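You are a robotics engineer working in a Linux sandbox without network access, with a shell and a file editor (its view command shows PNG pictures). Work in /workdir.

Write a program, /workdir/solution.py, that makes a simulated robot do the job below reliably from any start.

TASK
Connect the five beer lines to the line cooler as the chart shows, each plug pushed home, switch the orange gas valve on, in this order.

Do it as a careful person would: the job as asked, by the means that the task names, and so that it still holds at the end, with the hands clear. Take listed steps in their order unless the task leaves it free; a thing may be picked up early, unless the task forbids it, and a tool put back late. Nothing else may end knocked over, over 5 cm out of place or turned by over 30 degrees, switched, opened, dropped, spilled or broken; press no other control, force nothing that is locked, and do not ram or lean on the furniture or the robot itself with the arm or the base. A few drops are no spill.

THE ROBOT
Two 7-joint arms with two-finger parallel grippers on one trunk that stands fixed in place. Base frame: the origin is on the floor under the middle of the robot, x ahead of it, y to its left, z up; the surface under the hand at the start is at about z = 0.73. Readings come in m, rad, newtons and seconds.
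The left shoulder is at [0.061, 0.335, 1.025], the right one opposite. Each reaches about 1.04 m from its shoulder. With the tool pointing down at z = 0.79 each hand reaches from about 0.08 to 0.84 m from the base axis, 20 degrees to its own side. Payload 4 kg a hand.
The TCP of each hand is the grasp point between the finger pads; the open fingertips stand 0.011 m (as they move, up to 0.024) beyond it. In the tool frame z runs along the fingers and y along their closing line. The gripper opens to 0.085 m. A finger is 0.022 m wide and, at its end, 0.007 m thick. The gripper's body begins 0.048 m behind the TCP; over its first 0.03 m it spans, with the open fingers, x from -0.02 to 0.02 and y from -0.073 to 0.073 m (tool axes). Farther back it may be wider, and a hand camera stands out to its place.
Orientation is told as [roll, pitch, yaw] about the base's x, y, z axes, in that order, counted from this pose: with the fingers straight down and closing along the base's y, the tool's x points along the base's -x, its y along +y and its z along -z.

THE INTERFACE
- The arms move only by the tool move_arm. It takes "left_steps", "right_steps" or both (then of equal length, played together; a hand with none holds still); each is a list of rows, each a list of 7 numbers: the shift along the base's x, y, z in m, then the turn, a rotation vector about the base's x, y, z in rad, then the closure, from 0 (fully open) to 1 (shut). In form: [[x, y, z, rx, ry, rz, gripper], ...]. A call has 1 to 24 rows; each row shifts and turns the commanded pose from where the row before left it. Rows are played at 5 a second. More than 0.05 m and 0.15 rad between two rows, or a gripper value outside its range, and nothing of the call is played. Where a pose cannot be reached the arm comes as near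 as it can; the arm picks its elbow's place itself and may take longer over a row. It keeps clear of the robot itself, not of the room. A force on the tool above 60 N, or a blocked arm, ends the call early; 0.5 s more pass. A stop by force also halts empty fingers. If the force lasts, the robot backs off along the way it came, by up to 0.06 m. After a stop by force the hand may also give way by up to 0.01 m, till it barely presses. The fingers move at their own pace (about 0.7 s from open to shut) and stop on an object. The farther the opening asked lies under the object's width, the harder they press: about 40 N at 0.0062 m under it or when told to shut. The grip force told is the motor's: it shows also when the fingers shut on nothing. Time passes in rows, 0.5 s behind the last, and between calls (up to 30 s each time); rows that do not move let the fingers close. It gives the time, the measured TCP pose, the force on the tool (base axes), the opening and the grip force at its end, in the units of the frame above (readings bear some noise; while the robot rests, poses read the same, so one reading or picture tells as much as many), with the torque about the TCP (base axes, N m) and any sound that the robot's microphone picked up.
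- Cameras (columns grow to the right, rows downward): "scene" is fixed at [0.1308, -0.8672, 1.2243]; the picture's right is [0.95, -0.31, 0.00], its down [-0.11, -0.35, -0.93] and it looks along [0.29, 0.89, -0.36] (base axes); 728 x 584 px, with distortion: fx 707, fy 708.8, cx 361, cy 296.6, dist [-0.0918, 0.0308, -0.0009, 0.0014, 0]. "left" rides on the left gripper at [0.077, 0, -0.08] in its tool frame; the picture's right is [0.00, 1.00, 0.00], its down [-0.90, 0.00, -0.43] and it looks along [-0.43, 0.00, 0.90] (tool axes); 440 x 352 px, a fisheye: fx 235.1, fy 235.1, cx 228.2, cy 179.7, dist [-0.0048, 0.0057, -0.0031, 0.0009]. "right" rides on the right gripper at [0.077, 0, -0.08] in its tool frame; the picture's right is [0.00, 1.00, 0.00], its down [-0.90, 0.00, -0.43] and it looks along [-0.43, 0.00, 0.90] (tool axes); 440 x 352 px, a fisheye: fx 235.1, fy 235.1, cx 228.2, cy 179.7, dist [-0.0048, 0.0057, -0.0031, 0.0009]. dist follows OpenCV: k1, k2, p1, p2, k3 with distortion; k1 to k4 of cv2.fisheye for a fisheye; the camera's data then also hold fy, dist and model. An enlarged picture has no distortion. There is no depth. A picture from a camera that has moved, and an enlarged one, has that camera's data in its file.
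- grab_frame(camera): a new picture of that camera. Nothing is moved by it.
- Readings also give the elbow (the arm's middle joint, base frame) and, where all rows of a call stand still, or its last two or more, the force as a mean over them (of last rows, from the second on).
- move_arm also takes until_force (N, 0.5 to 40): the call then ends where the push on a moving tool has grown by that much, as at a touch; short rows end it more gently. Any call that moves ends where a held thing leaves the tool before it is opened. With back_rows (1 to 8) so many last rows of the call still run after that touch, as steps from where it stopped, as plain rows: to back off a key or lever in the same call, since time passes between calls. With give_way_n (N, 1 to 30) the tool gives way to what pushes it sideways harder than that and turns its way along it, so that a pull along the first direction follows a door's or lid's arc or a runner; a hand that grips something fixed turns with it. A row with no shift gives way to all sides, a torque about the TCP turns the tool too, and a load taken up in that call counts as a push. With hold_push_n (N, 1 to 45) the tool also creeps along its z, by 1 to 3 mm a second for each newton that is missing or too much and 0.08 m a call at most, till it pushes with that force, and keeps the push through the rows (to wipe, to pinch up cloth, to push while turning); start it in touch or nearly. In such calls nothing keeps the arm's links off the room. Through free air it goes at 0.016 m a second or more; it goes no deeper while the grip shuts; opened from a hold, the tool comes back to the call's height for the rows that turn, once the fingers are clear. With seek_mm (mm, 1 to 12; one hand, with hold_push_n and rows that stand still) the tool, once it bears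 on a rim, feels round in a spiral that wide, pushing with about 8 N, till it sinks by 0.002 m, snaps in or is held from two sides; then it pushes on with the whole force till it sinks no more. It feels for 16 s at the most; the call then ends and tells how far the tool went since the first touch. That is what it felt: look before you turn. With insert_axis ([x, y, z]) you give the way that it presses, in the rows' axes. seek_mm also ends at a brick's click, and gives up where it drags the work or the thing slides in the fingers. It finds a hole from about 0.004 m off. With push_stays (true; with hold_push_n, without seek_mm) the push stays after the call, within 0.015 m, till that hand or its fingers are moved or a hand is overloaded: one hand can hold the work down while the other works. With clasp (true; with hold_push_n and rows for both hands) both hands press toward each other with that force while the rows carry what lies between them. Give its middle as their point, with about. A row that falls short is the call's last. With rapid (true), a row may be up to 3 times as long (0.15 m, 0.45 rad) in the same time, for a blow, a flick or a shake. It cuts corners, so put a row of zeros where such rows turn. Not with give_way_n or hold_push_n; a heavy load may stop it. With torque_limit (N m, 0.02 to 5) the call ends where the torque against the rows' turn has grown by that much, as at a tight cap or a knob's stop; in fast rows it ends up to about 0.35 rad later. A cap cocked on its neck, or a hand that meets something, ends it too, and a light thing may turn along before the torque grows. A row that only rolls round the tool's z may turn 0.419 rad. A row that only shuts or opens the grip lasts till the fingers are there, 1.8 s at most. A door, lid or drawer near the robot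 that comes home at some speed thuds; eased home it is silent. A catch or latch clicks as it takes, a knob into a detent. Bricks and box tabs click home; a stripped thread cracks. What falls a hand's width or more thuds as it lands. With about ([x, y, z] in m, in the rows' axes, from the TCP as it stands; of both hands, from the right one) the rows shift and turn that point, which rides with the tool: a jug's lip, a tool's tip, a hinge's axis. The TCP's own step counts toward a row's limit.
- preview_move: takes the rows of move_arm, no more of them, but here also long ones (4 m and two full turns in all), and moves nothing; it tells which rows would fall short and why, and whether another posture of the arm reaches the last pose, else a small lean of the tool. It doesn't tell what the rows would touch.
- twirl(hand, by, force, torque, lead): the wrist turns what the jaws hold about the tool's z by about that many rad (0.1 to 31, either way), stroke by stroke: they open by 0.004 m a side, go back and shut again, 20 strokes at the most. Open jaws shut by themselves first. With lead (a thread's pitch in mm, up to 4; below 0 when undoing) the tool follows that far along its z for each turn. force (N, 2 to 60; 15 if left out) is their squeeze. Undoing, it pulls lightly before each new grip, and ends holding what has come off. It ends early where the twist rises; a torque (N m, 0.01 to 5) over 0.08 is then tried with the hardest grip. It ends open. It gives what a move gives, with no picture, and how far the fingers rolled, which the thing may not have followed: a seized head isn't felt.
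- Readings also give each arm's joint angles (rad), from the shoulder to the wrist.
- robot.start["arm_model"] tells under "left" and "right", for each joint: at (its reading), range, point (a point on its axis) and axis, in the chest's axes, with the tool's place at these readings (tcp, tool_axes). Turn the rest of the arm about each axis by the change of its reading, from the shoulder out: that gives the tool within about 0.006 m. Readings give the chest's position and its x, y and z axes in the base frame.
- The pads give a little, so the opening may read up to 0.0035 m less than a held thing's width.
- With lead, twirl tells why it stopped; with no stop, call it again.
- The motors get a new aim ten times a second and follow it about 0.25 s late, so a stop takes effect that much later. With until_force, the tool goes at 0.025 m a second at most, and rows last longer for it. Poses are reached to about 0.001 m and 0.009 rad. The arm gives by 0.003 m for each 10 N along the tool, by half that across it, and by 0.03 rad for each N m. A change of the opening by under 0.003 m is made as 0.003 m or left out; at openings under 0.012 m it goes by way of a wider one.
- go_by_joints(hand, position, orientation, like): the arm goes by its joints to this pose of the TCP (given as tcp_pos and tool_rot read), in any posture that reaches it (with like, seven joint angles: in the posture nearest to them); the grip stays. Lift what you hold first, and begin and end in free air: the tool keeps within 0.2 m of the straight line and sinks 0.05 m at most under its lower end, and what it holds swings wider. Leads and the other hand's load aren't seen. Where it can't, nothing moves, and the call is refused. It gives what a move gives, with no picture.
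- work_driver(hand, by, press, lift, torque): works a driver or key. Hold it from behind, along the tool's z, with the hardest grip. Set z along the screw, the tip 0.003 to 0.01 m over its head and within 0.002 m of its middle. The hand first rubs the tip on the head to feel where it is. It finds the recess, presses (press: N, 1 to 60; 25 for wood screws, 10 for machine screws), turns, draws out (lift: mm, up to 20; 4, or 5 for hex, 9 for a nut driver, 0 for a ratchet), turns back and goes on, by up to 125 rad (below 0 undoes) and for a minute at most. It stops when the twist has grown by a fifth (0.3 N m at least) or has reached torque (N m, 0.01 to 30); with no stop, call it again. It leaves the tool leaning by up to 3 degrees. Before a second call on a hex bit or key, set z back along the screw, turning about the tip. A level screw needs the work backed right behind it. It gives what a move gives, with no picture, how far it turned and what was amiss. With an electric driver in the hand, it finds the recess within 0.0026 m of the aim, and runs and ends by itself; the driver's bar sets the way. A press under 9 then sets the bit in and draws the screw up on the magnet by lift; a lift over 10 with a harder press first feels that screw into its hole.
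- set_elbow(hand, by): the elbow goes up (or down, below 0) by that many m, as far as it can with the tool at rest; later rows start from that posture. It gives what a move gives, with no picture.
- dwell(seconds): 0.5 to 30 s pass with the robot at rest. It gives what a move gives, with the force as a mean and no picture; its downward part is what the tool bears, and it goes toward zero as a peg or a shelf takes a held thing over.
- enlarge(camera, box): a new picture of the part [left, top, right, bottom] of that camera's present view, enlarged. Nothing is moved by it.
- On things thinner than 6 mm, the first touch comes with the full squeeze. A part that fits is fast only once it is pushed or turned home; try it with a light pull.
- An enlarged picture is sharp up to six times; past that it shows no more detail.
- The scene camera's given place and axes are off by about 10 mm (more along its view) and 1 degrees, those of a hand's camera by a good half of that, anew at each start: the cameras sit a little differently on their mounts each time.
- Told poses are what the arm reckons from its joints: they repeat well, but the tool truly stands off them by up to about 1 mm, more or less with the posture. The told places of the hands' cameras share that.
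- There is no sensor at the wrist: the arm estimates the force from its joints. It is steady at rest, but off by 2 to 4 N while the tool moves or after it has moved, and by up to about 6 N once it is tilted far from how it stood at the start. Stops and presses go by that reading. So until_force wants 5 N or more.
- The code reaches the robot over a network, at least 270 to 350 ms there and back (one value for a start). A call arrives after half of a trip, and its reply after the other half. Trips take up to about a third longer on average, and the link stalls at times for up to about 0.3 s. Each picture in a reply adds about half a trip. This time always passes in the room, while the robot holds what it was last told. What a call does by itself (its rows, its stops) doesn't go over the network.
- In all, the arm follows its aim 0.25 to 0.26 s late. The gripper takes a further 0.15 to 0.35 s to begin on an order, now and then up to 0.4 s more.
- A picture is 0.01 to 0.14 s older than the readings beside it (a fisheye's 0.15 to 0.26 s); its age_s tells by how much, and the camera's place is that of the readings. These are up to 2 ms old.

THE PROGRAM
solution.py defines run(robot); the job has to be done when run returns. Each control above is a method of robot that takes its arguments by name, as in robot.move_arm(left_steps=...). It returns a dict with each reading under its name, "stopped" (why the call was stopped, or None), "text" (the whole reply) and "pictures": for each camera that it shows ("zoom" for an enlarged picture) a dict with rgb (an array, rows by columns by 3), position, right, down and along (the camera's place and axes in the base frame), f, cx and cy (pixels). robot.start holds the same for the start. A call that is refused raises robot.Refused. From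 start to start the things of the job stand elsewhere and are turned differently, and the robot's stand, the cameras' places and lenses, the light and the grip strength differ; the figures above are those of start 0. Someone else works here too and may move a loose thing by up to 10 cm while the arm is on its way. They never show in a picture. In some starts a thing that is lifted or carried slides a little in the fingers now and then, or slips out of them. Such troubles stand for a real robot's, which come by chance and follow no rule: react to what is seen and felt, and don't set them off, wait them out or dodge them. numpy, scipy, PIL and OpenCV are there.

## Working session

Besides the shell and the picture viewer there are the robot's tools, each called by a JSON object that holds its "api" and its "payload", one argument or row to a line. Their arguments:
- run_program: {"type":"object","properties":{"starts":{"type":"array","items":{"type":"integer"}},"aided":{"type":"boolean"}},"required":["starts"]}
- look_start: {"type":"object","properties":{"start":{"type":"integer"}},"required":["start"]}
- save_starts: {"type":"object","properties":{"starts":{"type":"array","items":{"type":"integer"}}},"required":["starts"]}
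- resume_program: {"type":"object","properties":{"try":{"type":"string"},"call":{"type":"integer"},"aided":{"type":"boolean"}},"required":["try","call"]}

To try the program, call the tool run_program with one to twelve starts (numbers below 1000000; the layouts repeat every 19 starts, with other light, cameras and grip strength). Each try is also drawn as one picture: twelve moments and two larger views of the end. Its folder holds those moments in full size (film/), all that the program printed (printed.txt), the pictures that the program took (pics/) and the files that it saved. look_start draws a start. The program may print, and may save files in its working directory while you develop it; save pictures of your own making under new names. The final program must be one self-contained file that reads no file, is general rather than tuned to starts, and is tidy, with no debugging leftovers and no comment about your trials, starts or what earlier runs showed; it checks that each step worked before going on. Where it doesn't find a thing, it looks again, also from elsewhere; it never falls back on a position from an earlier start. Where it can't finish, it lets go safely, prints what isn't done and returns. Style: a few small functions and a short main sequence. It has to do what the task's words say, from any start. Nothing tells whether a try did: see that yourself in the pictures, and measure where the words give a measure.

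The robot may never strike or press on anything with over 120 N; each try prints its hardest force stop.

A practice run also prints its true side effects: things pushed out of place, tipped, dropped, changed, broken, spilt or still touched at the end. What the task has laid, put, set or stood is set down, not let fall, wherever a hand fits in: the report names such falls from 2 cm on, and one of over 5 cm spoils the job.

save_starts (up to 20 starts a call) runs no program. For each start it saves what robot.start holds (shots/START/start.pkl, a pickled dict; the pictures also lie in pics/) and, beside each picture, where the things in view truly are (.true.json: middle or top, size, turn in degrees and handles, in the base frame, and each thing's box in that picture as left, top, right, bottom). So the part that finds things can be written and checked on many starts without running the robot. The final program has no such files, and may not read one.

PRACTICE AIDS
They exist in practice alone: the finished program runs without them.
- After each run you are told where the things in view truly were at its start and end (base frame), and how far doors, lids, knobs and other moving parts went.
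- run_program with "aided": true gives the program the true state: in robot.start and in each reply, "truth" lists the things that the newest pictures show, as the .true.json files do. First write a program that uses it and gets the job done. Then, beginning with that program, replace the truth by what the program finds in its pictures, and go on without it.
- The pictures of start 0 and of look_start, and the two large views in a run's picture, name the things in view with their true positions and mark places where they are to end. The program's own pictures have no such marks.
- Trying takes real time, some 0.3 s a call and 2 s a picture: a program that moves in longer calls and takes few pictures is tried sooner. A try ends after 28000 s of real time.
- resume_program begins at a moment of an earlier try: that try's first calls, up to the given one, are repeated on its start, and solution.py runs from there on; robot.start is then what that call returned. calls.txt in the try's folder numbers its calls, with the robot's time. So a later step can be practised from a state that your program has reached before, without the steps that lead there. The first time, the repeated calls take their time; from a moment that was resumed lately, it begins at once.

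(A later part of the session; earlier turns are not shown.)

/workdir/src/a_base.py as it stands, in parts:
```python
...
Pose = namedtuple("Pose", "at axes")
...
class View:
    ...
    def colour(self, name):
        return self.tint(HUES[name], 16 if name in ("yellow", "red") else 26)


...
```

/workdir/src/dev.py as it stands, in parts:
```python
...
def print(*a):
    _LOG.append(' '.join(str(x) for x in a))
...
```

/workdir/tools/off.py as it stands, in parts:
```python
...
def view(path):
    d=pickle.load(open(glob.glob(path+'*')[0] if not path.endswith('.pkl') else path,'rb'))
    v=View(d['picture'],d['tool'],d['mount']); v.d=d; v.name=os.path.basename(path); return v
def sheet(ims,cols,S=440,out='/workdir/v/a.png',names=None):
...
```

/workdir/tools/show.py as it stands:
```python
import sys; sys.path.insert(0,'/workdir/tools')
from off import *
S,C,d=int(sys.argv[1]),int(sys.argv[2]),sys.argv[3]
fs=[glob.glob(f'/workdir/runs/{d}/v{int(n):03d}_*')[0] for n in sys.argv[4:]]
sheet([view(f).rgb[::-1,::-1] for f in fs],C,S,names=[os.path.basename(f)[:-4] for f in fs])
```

```bash
cd /workdir; cat > tools/brief.sh <<'E'
#!/bin/sh
# brief.sh RUNDIR [from-pattern]
grep -v -E '^   m[0-9]+ ' /workdir/runs/$1/log.txt | cut -c1-170 | sed -n '/=== SOCKET/,$p'
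E
chmod +x tools/brief.sh; tools/brief.sh 011_start0; echo; tools/brief.sh 011_start8
```

```text
=== SOCKET red [ 0.5764 -0.0907  0.77  ]
  PIC v022_find_plug call 45
  find_plug -> [ 0.4068 -0.135   0.7375] yaw 57 rise 0.0 err [-0.5  0.2  0.5] tilt 90 of 2
  PIC v023_close_in call 47
MISFIT2 0.028
  close_in -> [ 0.4068 -0.1351  0.7375] yaw 57 rise -0.8 err [-0.5  0.1  0.5] tilt 90 grasp [1.   0.   0.34] True
  seize -> (True, (0, 0.024))
  PIC v024_plug_in call 52
MISFIT 0.02
  measure_held -> [-0.0019  0.0001  0.0213] lean 0.344 d [0.4 0.1 0.2] -0.005 err [-0.5 -0.8 -0.3] tilt 91
HOLE [0.  0.3 0.4]
PUSHED [-14.5   1.2  -0.5] [-14.5   1.2  -0.5] True
END [ 0.3  0.2 -0.3]
=== SOCKET red [0.5766 0.1391 0.7701]
  PIC v025_find_plug call 64
  find_plug -> [ 0.4302 -0.0562  0.7375] yaw 7 rise 0.0 err [-0.8  0.4 -0.5] tilt 90 of 1
  PIC v026_close_in call 66
MISFIT2 0.034
  close_in -> [ 0.4301 -0.0565  0.7383] yaw 7 rise -0.5 err [-0.9  0.1  0.3] tilt 90 grasp [0.12 0.   0.34] True
  seize -> (True, (0, 0.024))
  PIC v027_plug_in call 71
MISFIT 0.018
  measure_held -> [-0.002   0.0003  0.0202] lean 0.353 d [ 0.1  0.3 -0. ] 0.002 err [-1.7 -0.6  0.2] tilt 91
HOLE [0.  0.5 0.3]
PUSHED [-9.2  0.3  1.1] [-9.2  0.3  1.1] True
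END [-1.6  0.4  0.5]
=== SOCKET green [ 0.5764 -0.2107  0.77  ]
  PIC v028_find_plug call 81
  find_plug -> [ 0.5091 -0.0362  0.7375] yaw 79 rise 0.0 err [-1.  -0.3  0.5] tilt 90 of 2
  PIC v029_close_in call 83
MISFIT2 0.039
  close_in -> [ 0.5091 -0.0363  0.7375] yaw 79 rise -1.1 err [-1.  -0.4  0.4] tilt 90 grasp [1.38 0.   0.33] True
  seize -> (True, (0, 0.024))
  PIC v030_plug_in call 88
MISFIT 0.016
  measure_held -> [-0.0022 -0.0001  0.0208] lean 0.340 d [ 0.1 -0.1 -0.3] -0.009 err [-0.6 -0.8 -0.5] tilt 91
HOLE [0.  0.3 0.4]
PUSHED [-12.5   0.2   1.2] [-12.5   0.2   1.2] True
END [-1.2 -0.2  0.3]
=== SOCKET green [0.5766 0.0891 0.7701]
  PIC v031_find_plug call 99
  find_plug -> [ 0.4604 -0.0189  0.7375] yaw 49 rise 0.0 err [ 0.7 -0.1 -1.5] tilt 93 of 1
  PIC v032_close_in call 101
  close_in -> None
  PIC v033_find_plug call 103
  find_plug -> [ 0.4605 -0.0187  0.7375] yaw 47 rise 0.0 err [ 0.9 -0.1 -1.5] tilt 93 of 1
  PIC v034_close_in call 105
  close_in -> None
  PIC v035_find_plug call 107
  find_plug -> [ 0.4605 -0.0188  0.7375] yaw 46 rise 0.0 err [ 0.9 -0.2 -1.5] tilt 93 of 1
  PIC v036_close_in call 109
  close_in -> None
  PIC v037_find_plug call 111
  find_plug -> [ 0.4605 -0.0189  0.7375] yaw 48 rise 0.0 err [ 0.8 -0.2 -1.5] tilt 93 of 1
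  PIC v038_close_in call 113
  close_in -> None
  PIC v039_find_plug call 115
  find_plug -> [ 0.4604 -0.0187  0.7375] yaw 45 rise 0.0 err [ 0.9 -0.2 -1.5] tilt 93 of 1
  PIC v040_close_in call 117
  close_in -> None
  PIC v041_find_plug call 119
  find_plug -> [ 0.4603 -0.0187  0.7375] yaw 47 rise 0.0 err [ 0.7 -0.1 -1.5] tilt 93 of 1
  PIC v042_close_in call 121
  close_in -> None
  PIC v043_find_plug call 123
  find_plug -> [ 0.4607 -0.0189  0.7375] yaw 49 rise 0.0 err [ 1.  -0.1 -1.5] tilt 93 of 1
  PIC v044_close_in call 125
  close_in -> None
  PIC v045_find_plug call 127
  find_plug -> [ 0.4604 -0.0188  0.7375] yaw 47 rise 0.0 err [ 0.9 -0.2 -1.5] tilt 93 of 1
  PIC v046_close_in call 129
  close_in -> None
FAILED the green line could not be connected

=== SOCKET red [0.476  0.01   0.7699]
  PIC v021_find_plug call 44
  find_plug -> [ 0.2419 -0.0201  0.7376] yaw 96 rise 0.0 err [-0.6  0.9  0.6] tilt 90 of 2
  PIC v022_close_in call 46
MISFIT2 0.047
  close_in -> [ 0.2415 -0.0201  0.7376] yaw 96 rise -1.1 err [-1.   0.8  0.5] tilt 90 grasp [1.67 0.   0.33] True
  seize -> (True, (0, 0.024))
  PIC v023_plug_in call 51
MISFIT 0.016
  measure_held -> [-0.0005  0.0004  0.0205] lean 0.338 d [ 0.4  0.4 -0.1] -0.016 err [-0.7  0.1  0.1] tilt 91
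HOLE [-0.   0.6  0.7]
PUSHED [-12.1  -1.1   0.4] [-12.1  -1.1   0.4] True
END [ 0.3  0.4 -0.2]
=== SOCKET red [0.476  0.2398 0.7703]
  PIC v024_find_plug call 62
  find_plug -> [0.3105 0.0816 0.7376] yaw 94 rise 0.0 err [-0.8  0.5 -0.4] tilt 90 of 1
  PIC v025_close_in call 64
MISFIT2 0.037
  close_in -> [0.3105 0.0814 0.7378] yaw 93 rise -1.0 err [-0.8  0.4 -0.3] tilt 90 grasp [1.63 0.   0.33] True
  seize -> (False, (0.024, 0.024))
  PIC v026_find_plug call 70
  find_plug -> [0.3128 0.0967 0.7376] yaw 106 rise 0.0 err [-1.6  0.5 -0.4] tilt 90 of 1
  PIC v027_close_in call 72
MISFIT2 0.035
  close_in -> [0.3127 0.0967 0.7376] yaw 106 rise -0.3 err [-1.7  0.5 -0.4] tilt 90 grasp [1.84 0.   0.35] True
  seize -> (True, (-0.012, 0.024))
  PIC v028_plug_in call 79
MISFIT 0.018
  measure_held -> [-0.004   0.0003  0.0199] lean 0.315 d [-2.2  0.3 -2.8] -0.032 err [ 1.   0.3 -0.3] tilt 92
HOLE [-0.   0.6  1.4]
PUSHED [-17.1   0.8   1.2] [-17.1   0.8   1.2] True
END [ 2.4  0.2 -0.9]
=== SOCKET green [ 0.4763 -0.11    0.7699]
  PIC v029_find_plug call 91
  find_plug -> [ 0.3983 -0.0055  0.7376] yaw 96 rise 0.0 err [-0.2  0.5  0.6] tilt 90 of 2
  PIC v030_close_in call 93
MISFIT2 0.047
  close_in -> [ 0.398  -0.0057  0.7376] yaw 96 rise -0.8 err [-0.5  0.3  0.6] tilt 90 grasp [1.67 0.   0.34] True
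  seize -> (True, (0, 0.024))
  PIC v031_plug_in call 98
MISFIT 0.019
  measure_held -> [-0.002   0.0004  0.0208] lean 0.342 d [ 0.1  0.4 -0.3] -0.009 err [-0.6  0.3 -0.2] tilt 91
HOLE [-0.   0.5  0.7]
PUSHED [-14.3   0.2   0.2] [-14.3   0.2   0.2] True
END [ 0.3  0.3 -0.1]
=== SOCKET green [0.4761 0.1898 0.7703]
  PIC v032_find_plug call 110
  find_plug -> [ 0.3644 -0.0065  0.7376] yaw 94 rise 0.0 err [ 0.1  0.5 -0.4] tilt 90 of 1
  PIC v033_close_in call 112
MISFIT2 0.053
  close_in -> [ 0.3638 -0.0065  0.7376] yaw 93 rise -0.7 err [-0.5  0.5 -0.4] tilt 90 grasp [1.63 0.   0.34] True
  seize -> (True, (0, 0.024))
  PIC v034_plug_in call 118
MISFIT 0.026
  measure_held -> [-0.0019  0.0001  0.0207] lean 0.340 d [ 0.2  0.1 -0.1] -0.008 err [-0.1  0.5  0. ] tilt 91
HOLE [-0.   0.6  0.1]
PUSHED [-9.4  0.  -0.4] [-9.4  0.  -0.4] True
END [ 0.5 -0.2 -0.4]
=== SOCKET yellow [0.4759 0.07   0.7699]
  PIC v035_find_plug call 129
  find_plug -> [0.2968 0.3322 0.7376] yaw 97 rise 0.0 err [ 0.3  0.2 -0.4] tilt 88 of 2
  PIC v036_close_in call 131
MISFIT2 0.071
  close_in -> [0.2962 0.3321 0.7378] yaw 97 rise -2.7 err [-0.4  0.  -0.4] tilt 88 grasp [1.69 0.   0.3 ] True
  seize -> (True, (-0.024, 0.024))
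  PIC v037_plug_in call 138
MISFIT 0.094
  measure_held -> [-0.0069  0.0003  0.0178] lean 0.408 d [-5.   0.3 -2.7] 0.057 err [-7.2  0.2  3. ] tilt 90
HOLE [0. 0. 0.]
RIM [-16.5  -0.    0.3]
PUSHED [-16.7   0.5   0.5] [-16.7   0.5   0.5] True
END [-5.4  0.9  2.9]
=== SOCKET yellow [0.4758 0.3398 0.7703]
  PIC v038_find_plug call 150
  find_plug -> [0.3107 0.3779 0.7376] yaw 91 rise 0.0 err [ 0.5 -0.1 -0.4] tilt 89 of 1
  PIC v039_close_in call 152
MISFIT2 0.06
  close_in -> [0.3099 0.3777 0.7382] yaw 92 rise -1.7 err [-0.2 -0.3  0. ] tilt 89 grasp [1.61 0.   0.32] True
  seize -> (True, (-0.024, 0.024))
  PIC v040_plug_in call 158
MISFIT 0.026
  measure_held -> [-0.0042  0.0001  0.0191] lean 0.369 d [-1.6  0.1 -1.4] 0.025 err [ 2.1 -0.2 -1.3] tilt 88
HOLE [-0.   0.4  0.6]
PUSHED [-9.7  0.3 -1. ] [-9.7  0.3 -1. ] True
END [ 2.5 -0.2 -0.8]
=== SOCKET purple [ 0.4764 -0.17    0.7699]
  PIC v041_find_plug call 169
  find_plug -> [0.3623 0.4884 0.7376] yaw 67 rise 0.0 err [ 1.2 -1.  -0.4] tilt 90 of 2
  PIC v042_close_in call 171
MISFIT2 0.059
  close_in -> [0.3616 0.4889 0.7376] yaw 66 rise -0.7 err [ 0.6 -0.5 -0.4] tilt 90 grasp [1.16 0.   0.34] True
  seize -> (True, (0, 0.024))
  PIC v043_plug_in call 177
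MISFIT 0.051
  measure_held -> [-0.002   0.0004  0.0207] lean 0.343 d [ 0.3  0.4 -0.5] -0.002 err [-0.7  0.7 -0.3] tilt 91
HOLE [-0.   0.3  0.5]
PUSHED [-14.3  -1.3  -0.7] [-14.3  -1.3  -0.7] True
END [0.1 0.4 0.4]
=== SOCKET purple [0.4759 0.2898 0.7703]
  PIC v044_find_plug call 189
  PIC v045_find_plug call 190
  PIC v046_find_plug call 192
  find_plug -> [0.319  0.29   0.7376] yaw 67 rise 0.0 err [ 0.9  0.6 -0.4] tilt 90 of 1
  PIC v047_close_in call 194
MISFIT2 0.079
  close_in -> [0.318  0.2901 0.7376] yaw 66 rise 1.0 err [-0.   0.6 -0.3] tilt 90 grasp [1.16 0.   0.37] True
  seize -> (True, (0, 0.024))
  PIC v048_plug_in call 199
MISFIT 0.057
  measure_held -> [-0.002   0.0001  0.0218] lean 0.371 d [ 0.2  0.1 -0.3] 0.023 err [ 0.7 -0.5  0.3] tilt 89
HOLE [-0.   0.5  0.6]
PUSHED [-15.4   1.1   1.2] [-15.4   1.1   1.2] True
END [ 1.4 -0.2  0.2]
=== SOCKET blue [ 0.4761 -0.05    0.7699]
  PIC v049_find_plug call 211
  find_plug -> [0.4717 0.489  0.7376] yaw 76 rise 0.0 err [ 0.9 -0.1  0.6] tilt 90 of 2
  PIC v050_close_in call 213
MISFIT2 0.04
  close_in -> [0.4714 0.4891 0.7376] yaw 76 rise -1.0 err [ 0.6 -0.1  0.5] tilt 90 grasp [ 1.33 -0.09  0.33] True
  seize -> (True, (0, 0.019))
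  PIC v051_plug_in call 219
MISFIT 0.02
  measure_held -> [-0.0019  0.0004  0.022 ] lean 0.345 d [ 0.   0.4 -0.4] -0.008 err [-0.5 -0.1 -0.3] tilt 91
HOLE [-0.   0.2  0.6]
PUSHED [-18.8  -0.7  -1. ] [-18.8  -0.7  -1. ] True
END [0.3 0.1 0.1]
=== SOCKET blue [0.4757 0.3898 0.7703]
  PIC v052_find_plug call 231
  PIC v053_find_plug call 232
  PIC v054_find_plug call 234
  find_plug -> [0.3857 0.3152 0.7376] yaw 32 rise 0.0 err [ 0.9  0.9 -3.4] tilt 101 of 1
  PIC v055_close_in call 236
MISFIT2 0.095
  close_in -> [0.3852 0.3159 0.7377] yaw 33 rise 4.5 err [ 0.4  1.6 -2.9] tilt 101 grasp [0.58 0.09 0.43] True
  seize -> (True, (0.036, 0.019))
  PIC v056_plug_in call 242
MISFIT 0.292
  measure_held -> None
HOLE [0. 0. 0.]
  PIC v057_find_plug call 248
  find_plug -> [0.3666 0.3999 0.7376] yaw 69 rise 0.0 err [ 0.3 -0.4 -0.4] tilt 90 of 1
  PIC v058_close_in call 250
MISFIT2 0.086
  close_in -> [0.3662 0.4004 0.7376] yaw 69 rise 0.1 err [-0.1  0.1 -0.4] tilt 90 grasp [ 1.21 -0.    0.35] True
  seize -> (False, (-0.012, 0.024))
  PIC v059_find_plug call 256
  find_plug -> [0.3689 0.4    0.7376] yaw 69 rise 0.0 err [ 0.7 -0.4 -0.4] tilt 90 of 1
  PIC v060_close_in call 258
  close_in -> None
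  PIC v061_find_plug call 260
  find_plug -> [0.3688 0.4002 0.7376] yaw 69 rise 0.0 err [ 0.6 -0.2 -0.4] tilt 90 of 1
  PIC v062_close_in call 262
  close_in -> None
  PIC v063_find_plug call 264
  find_plug -> [0.3688 0.3999 0.7376] yaw 68 rise 0.0 err [ 0.6 -0.4 -0.4] tilt 90 of 1
  PIC v064_close_in call 266
  close_in -> None
  PIC v065_find_plug call 268
  find_plug -> [0.3689 0.4002 0.7376] yaw 69 rise 0.0 err [ 0.7 -0.2 -0.4] tilt 90 of 1
  PIC v066_close_in call 270
  close_in -> None
  PIC v067_find_plug call 272
  find_plug -> [0.3688 0.4001 0.7376] yaw 69 rise 0.0 err [ 0.7 -0.2 -0.4] tilt 90 of 1
  PIC v068_close_in call 274
  close_in -> None
  PIC v069_find_plug call 276
  find_plug -> [0.3692 0.4001 0.7376] yaw 69 rise 0.0 err [ 1.  -0.2 -0.4] tilt 90 of 1
  PIC v070_close_in call 278
  close_in -> None
FAILED the blue line could not be connected
```

```bash
cd /workdir; python3 tools/show.py 400 4 011_start0 22 25 28 31 32 ; cp v/a.png v/b.png; python3 tools/show.py 380 4 011_start8 24 25 35 36 37 54 55 56 57 58 59 60
```

```text
(no output)
```

View /workdir/v/b.png

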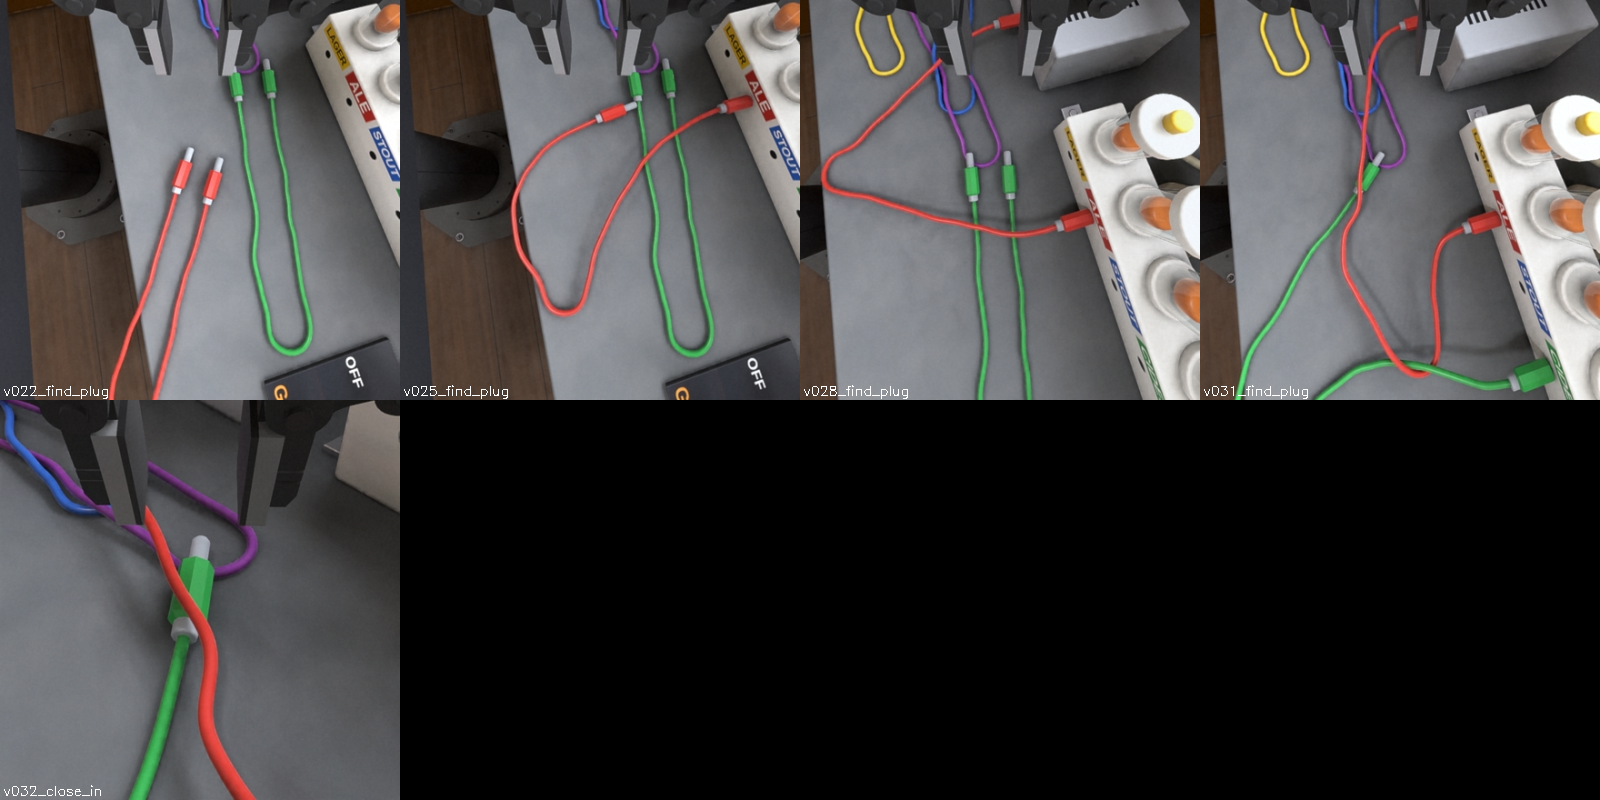

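View /workdir/v/a.png

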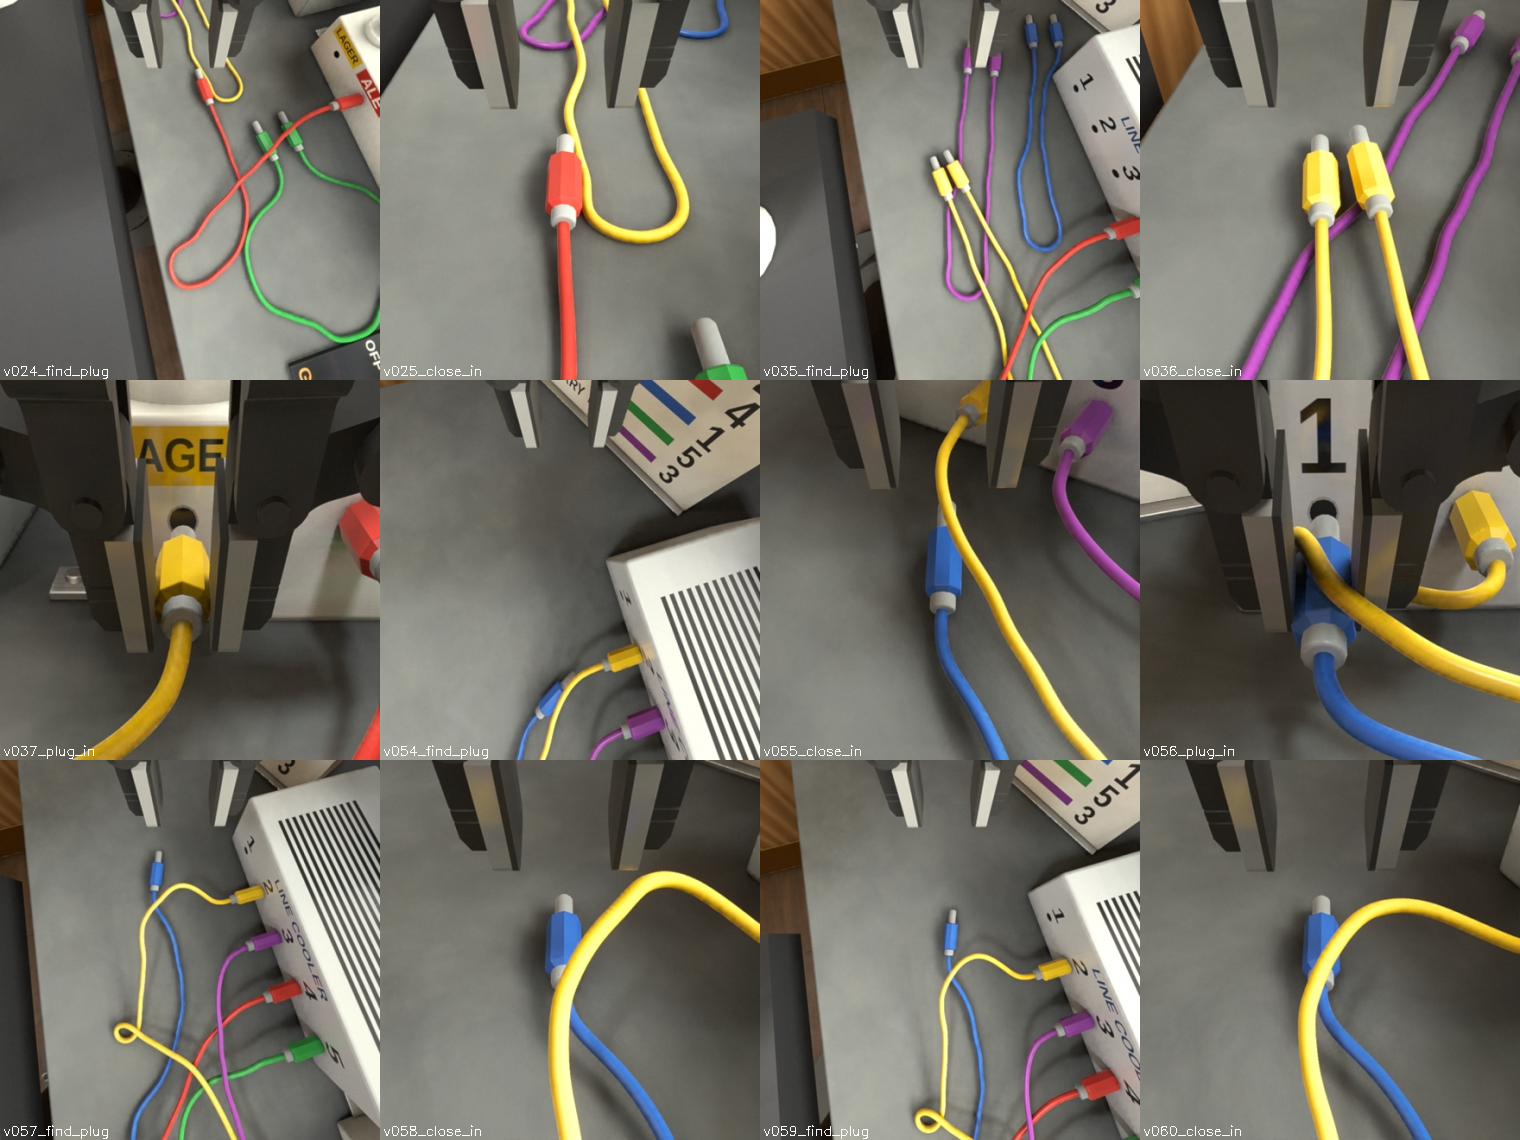

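```bash
cd /workdir; cat t9.py | head -40; python3 - <<'E'
import sys; sys.path.insert(0,'tools')
from off import *
ims=[]
for n,c in ((37,'yellow'),(40,'yellow'),(56,'blue'),(43,'purple')):
    v=view(f'runs/011_start8/v0{n}')
    ims+=[v.rgb[::-1,::-1],255*v.colour(c)[::-1,::-1]]
    pose=Pose(*v.d['pose'])
    t=min([x for x in v.d['truth'] if x['name']==c+' plug'],key=lambda x:np.linalg.norm(pose.at-x['centre']))
    print((np.array(t['centre'])-(0.005,0,0)-pose.at)@pose.axes,t['tilt'])
sheet(ims,4,400)
E
```

```text
import sys,time; sys.path.insert(0,'/workdir/tools')
from off import *
def render(v,plug):
    px=np.stack(np.meshgrid(np.arange(v.rgb.shape[1]),np.arange(v.rgb.shape[0])),-1).reshape(-1,2)
    c,al,asd=sketch(plug,v.origin,v.rays(px),0.0004,0); return c.reshape(v.rgb.shape[:2]),((asd<.0055)&(al>-.025)&(al<.034)).reshape(v.rgb.shape[:2])
def diff(v,col,plug):
    c,near=render(v,plug); t=v.colour(col); return np.dstack([c,t,0.4*near])[::-1,::-1]*255
if __name__=='__main__':
 for strip in (.0095,.006,.005,.004):
  for sg in (.003,.001,.0005):
   out=[]
   for n,at in ((19,(-.0034,0,.0221)),(20,(-.0034,0,.0221)),(24,(-.0017,0,.0216)),(25,(-.0017,0,.0216))):
    v=view(f'/workdir/runs/008_start0/v0{n}'); pose=Pose(*v.d['pose']); held=Plug(np.array(at),np.array([-.94,0,.342]))
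    g=in_hand(pose,held)
    p,m=fit_plug([v],'green',g,pose.axes,(sg,.001,sg,0,25*sg,0),strip)
    out.append(f"{m:.3f} ax {1000*(p.at-g.at)@g.axis:5.1f} tipz {1000*(p.at+.031*p.axis-g.at-.031*g.axis)[2]:5.1f} rise {p.axis[2]-g.axis[2]:6.3f}")
   print(strip,sg,' | '.join(out))
[-0.0125  0.0001  0.0233] 90
[-0.0026  0.0003  0.0173] 88
[0.0001 0.0005 0.022 ] 98
[-0.0028 -0.0003  0.0207] 91
```

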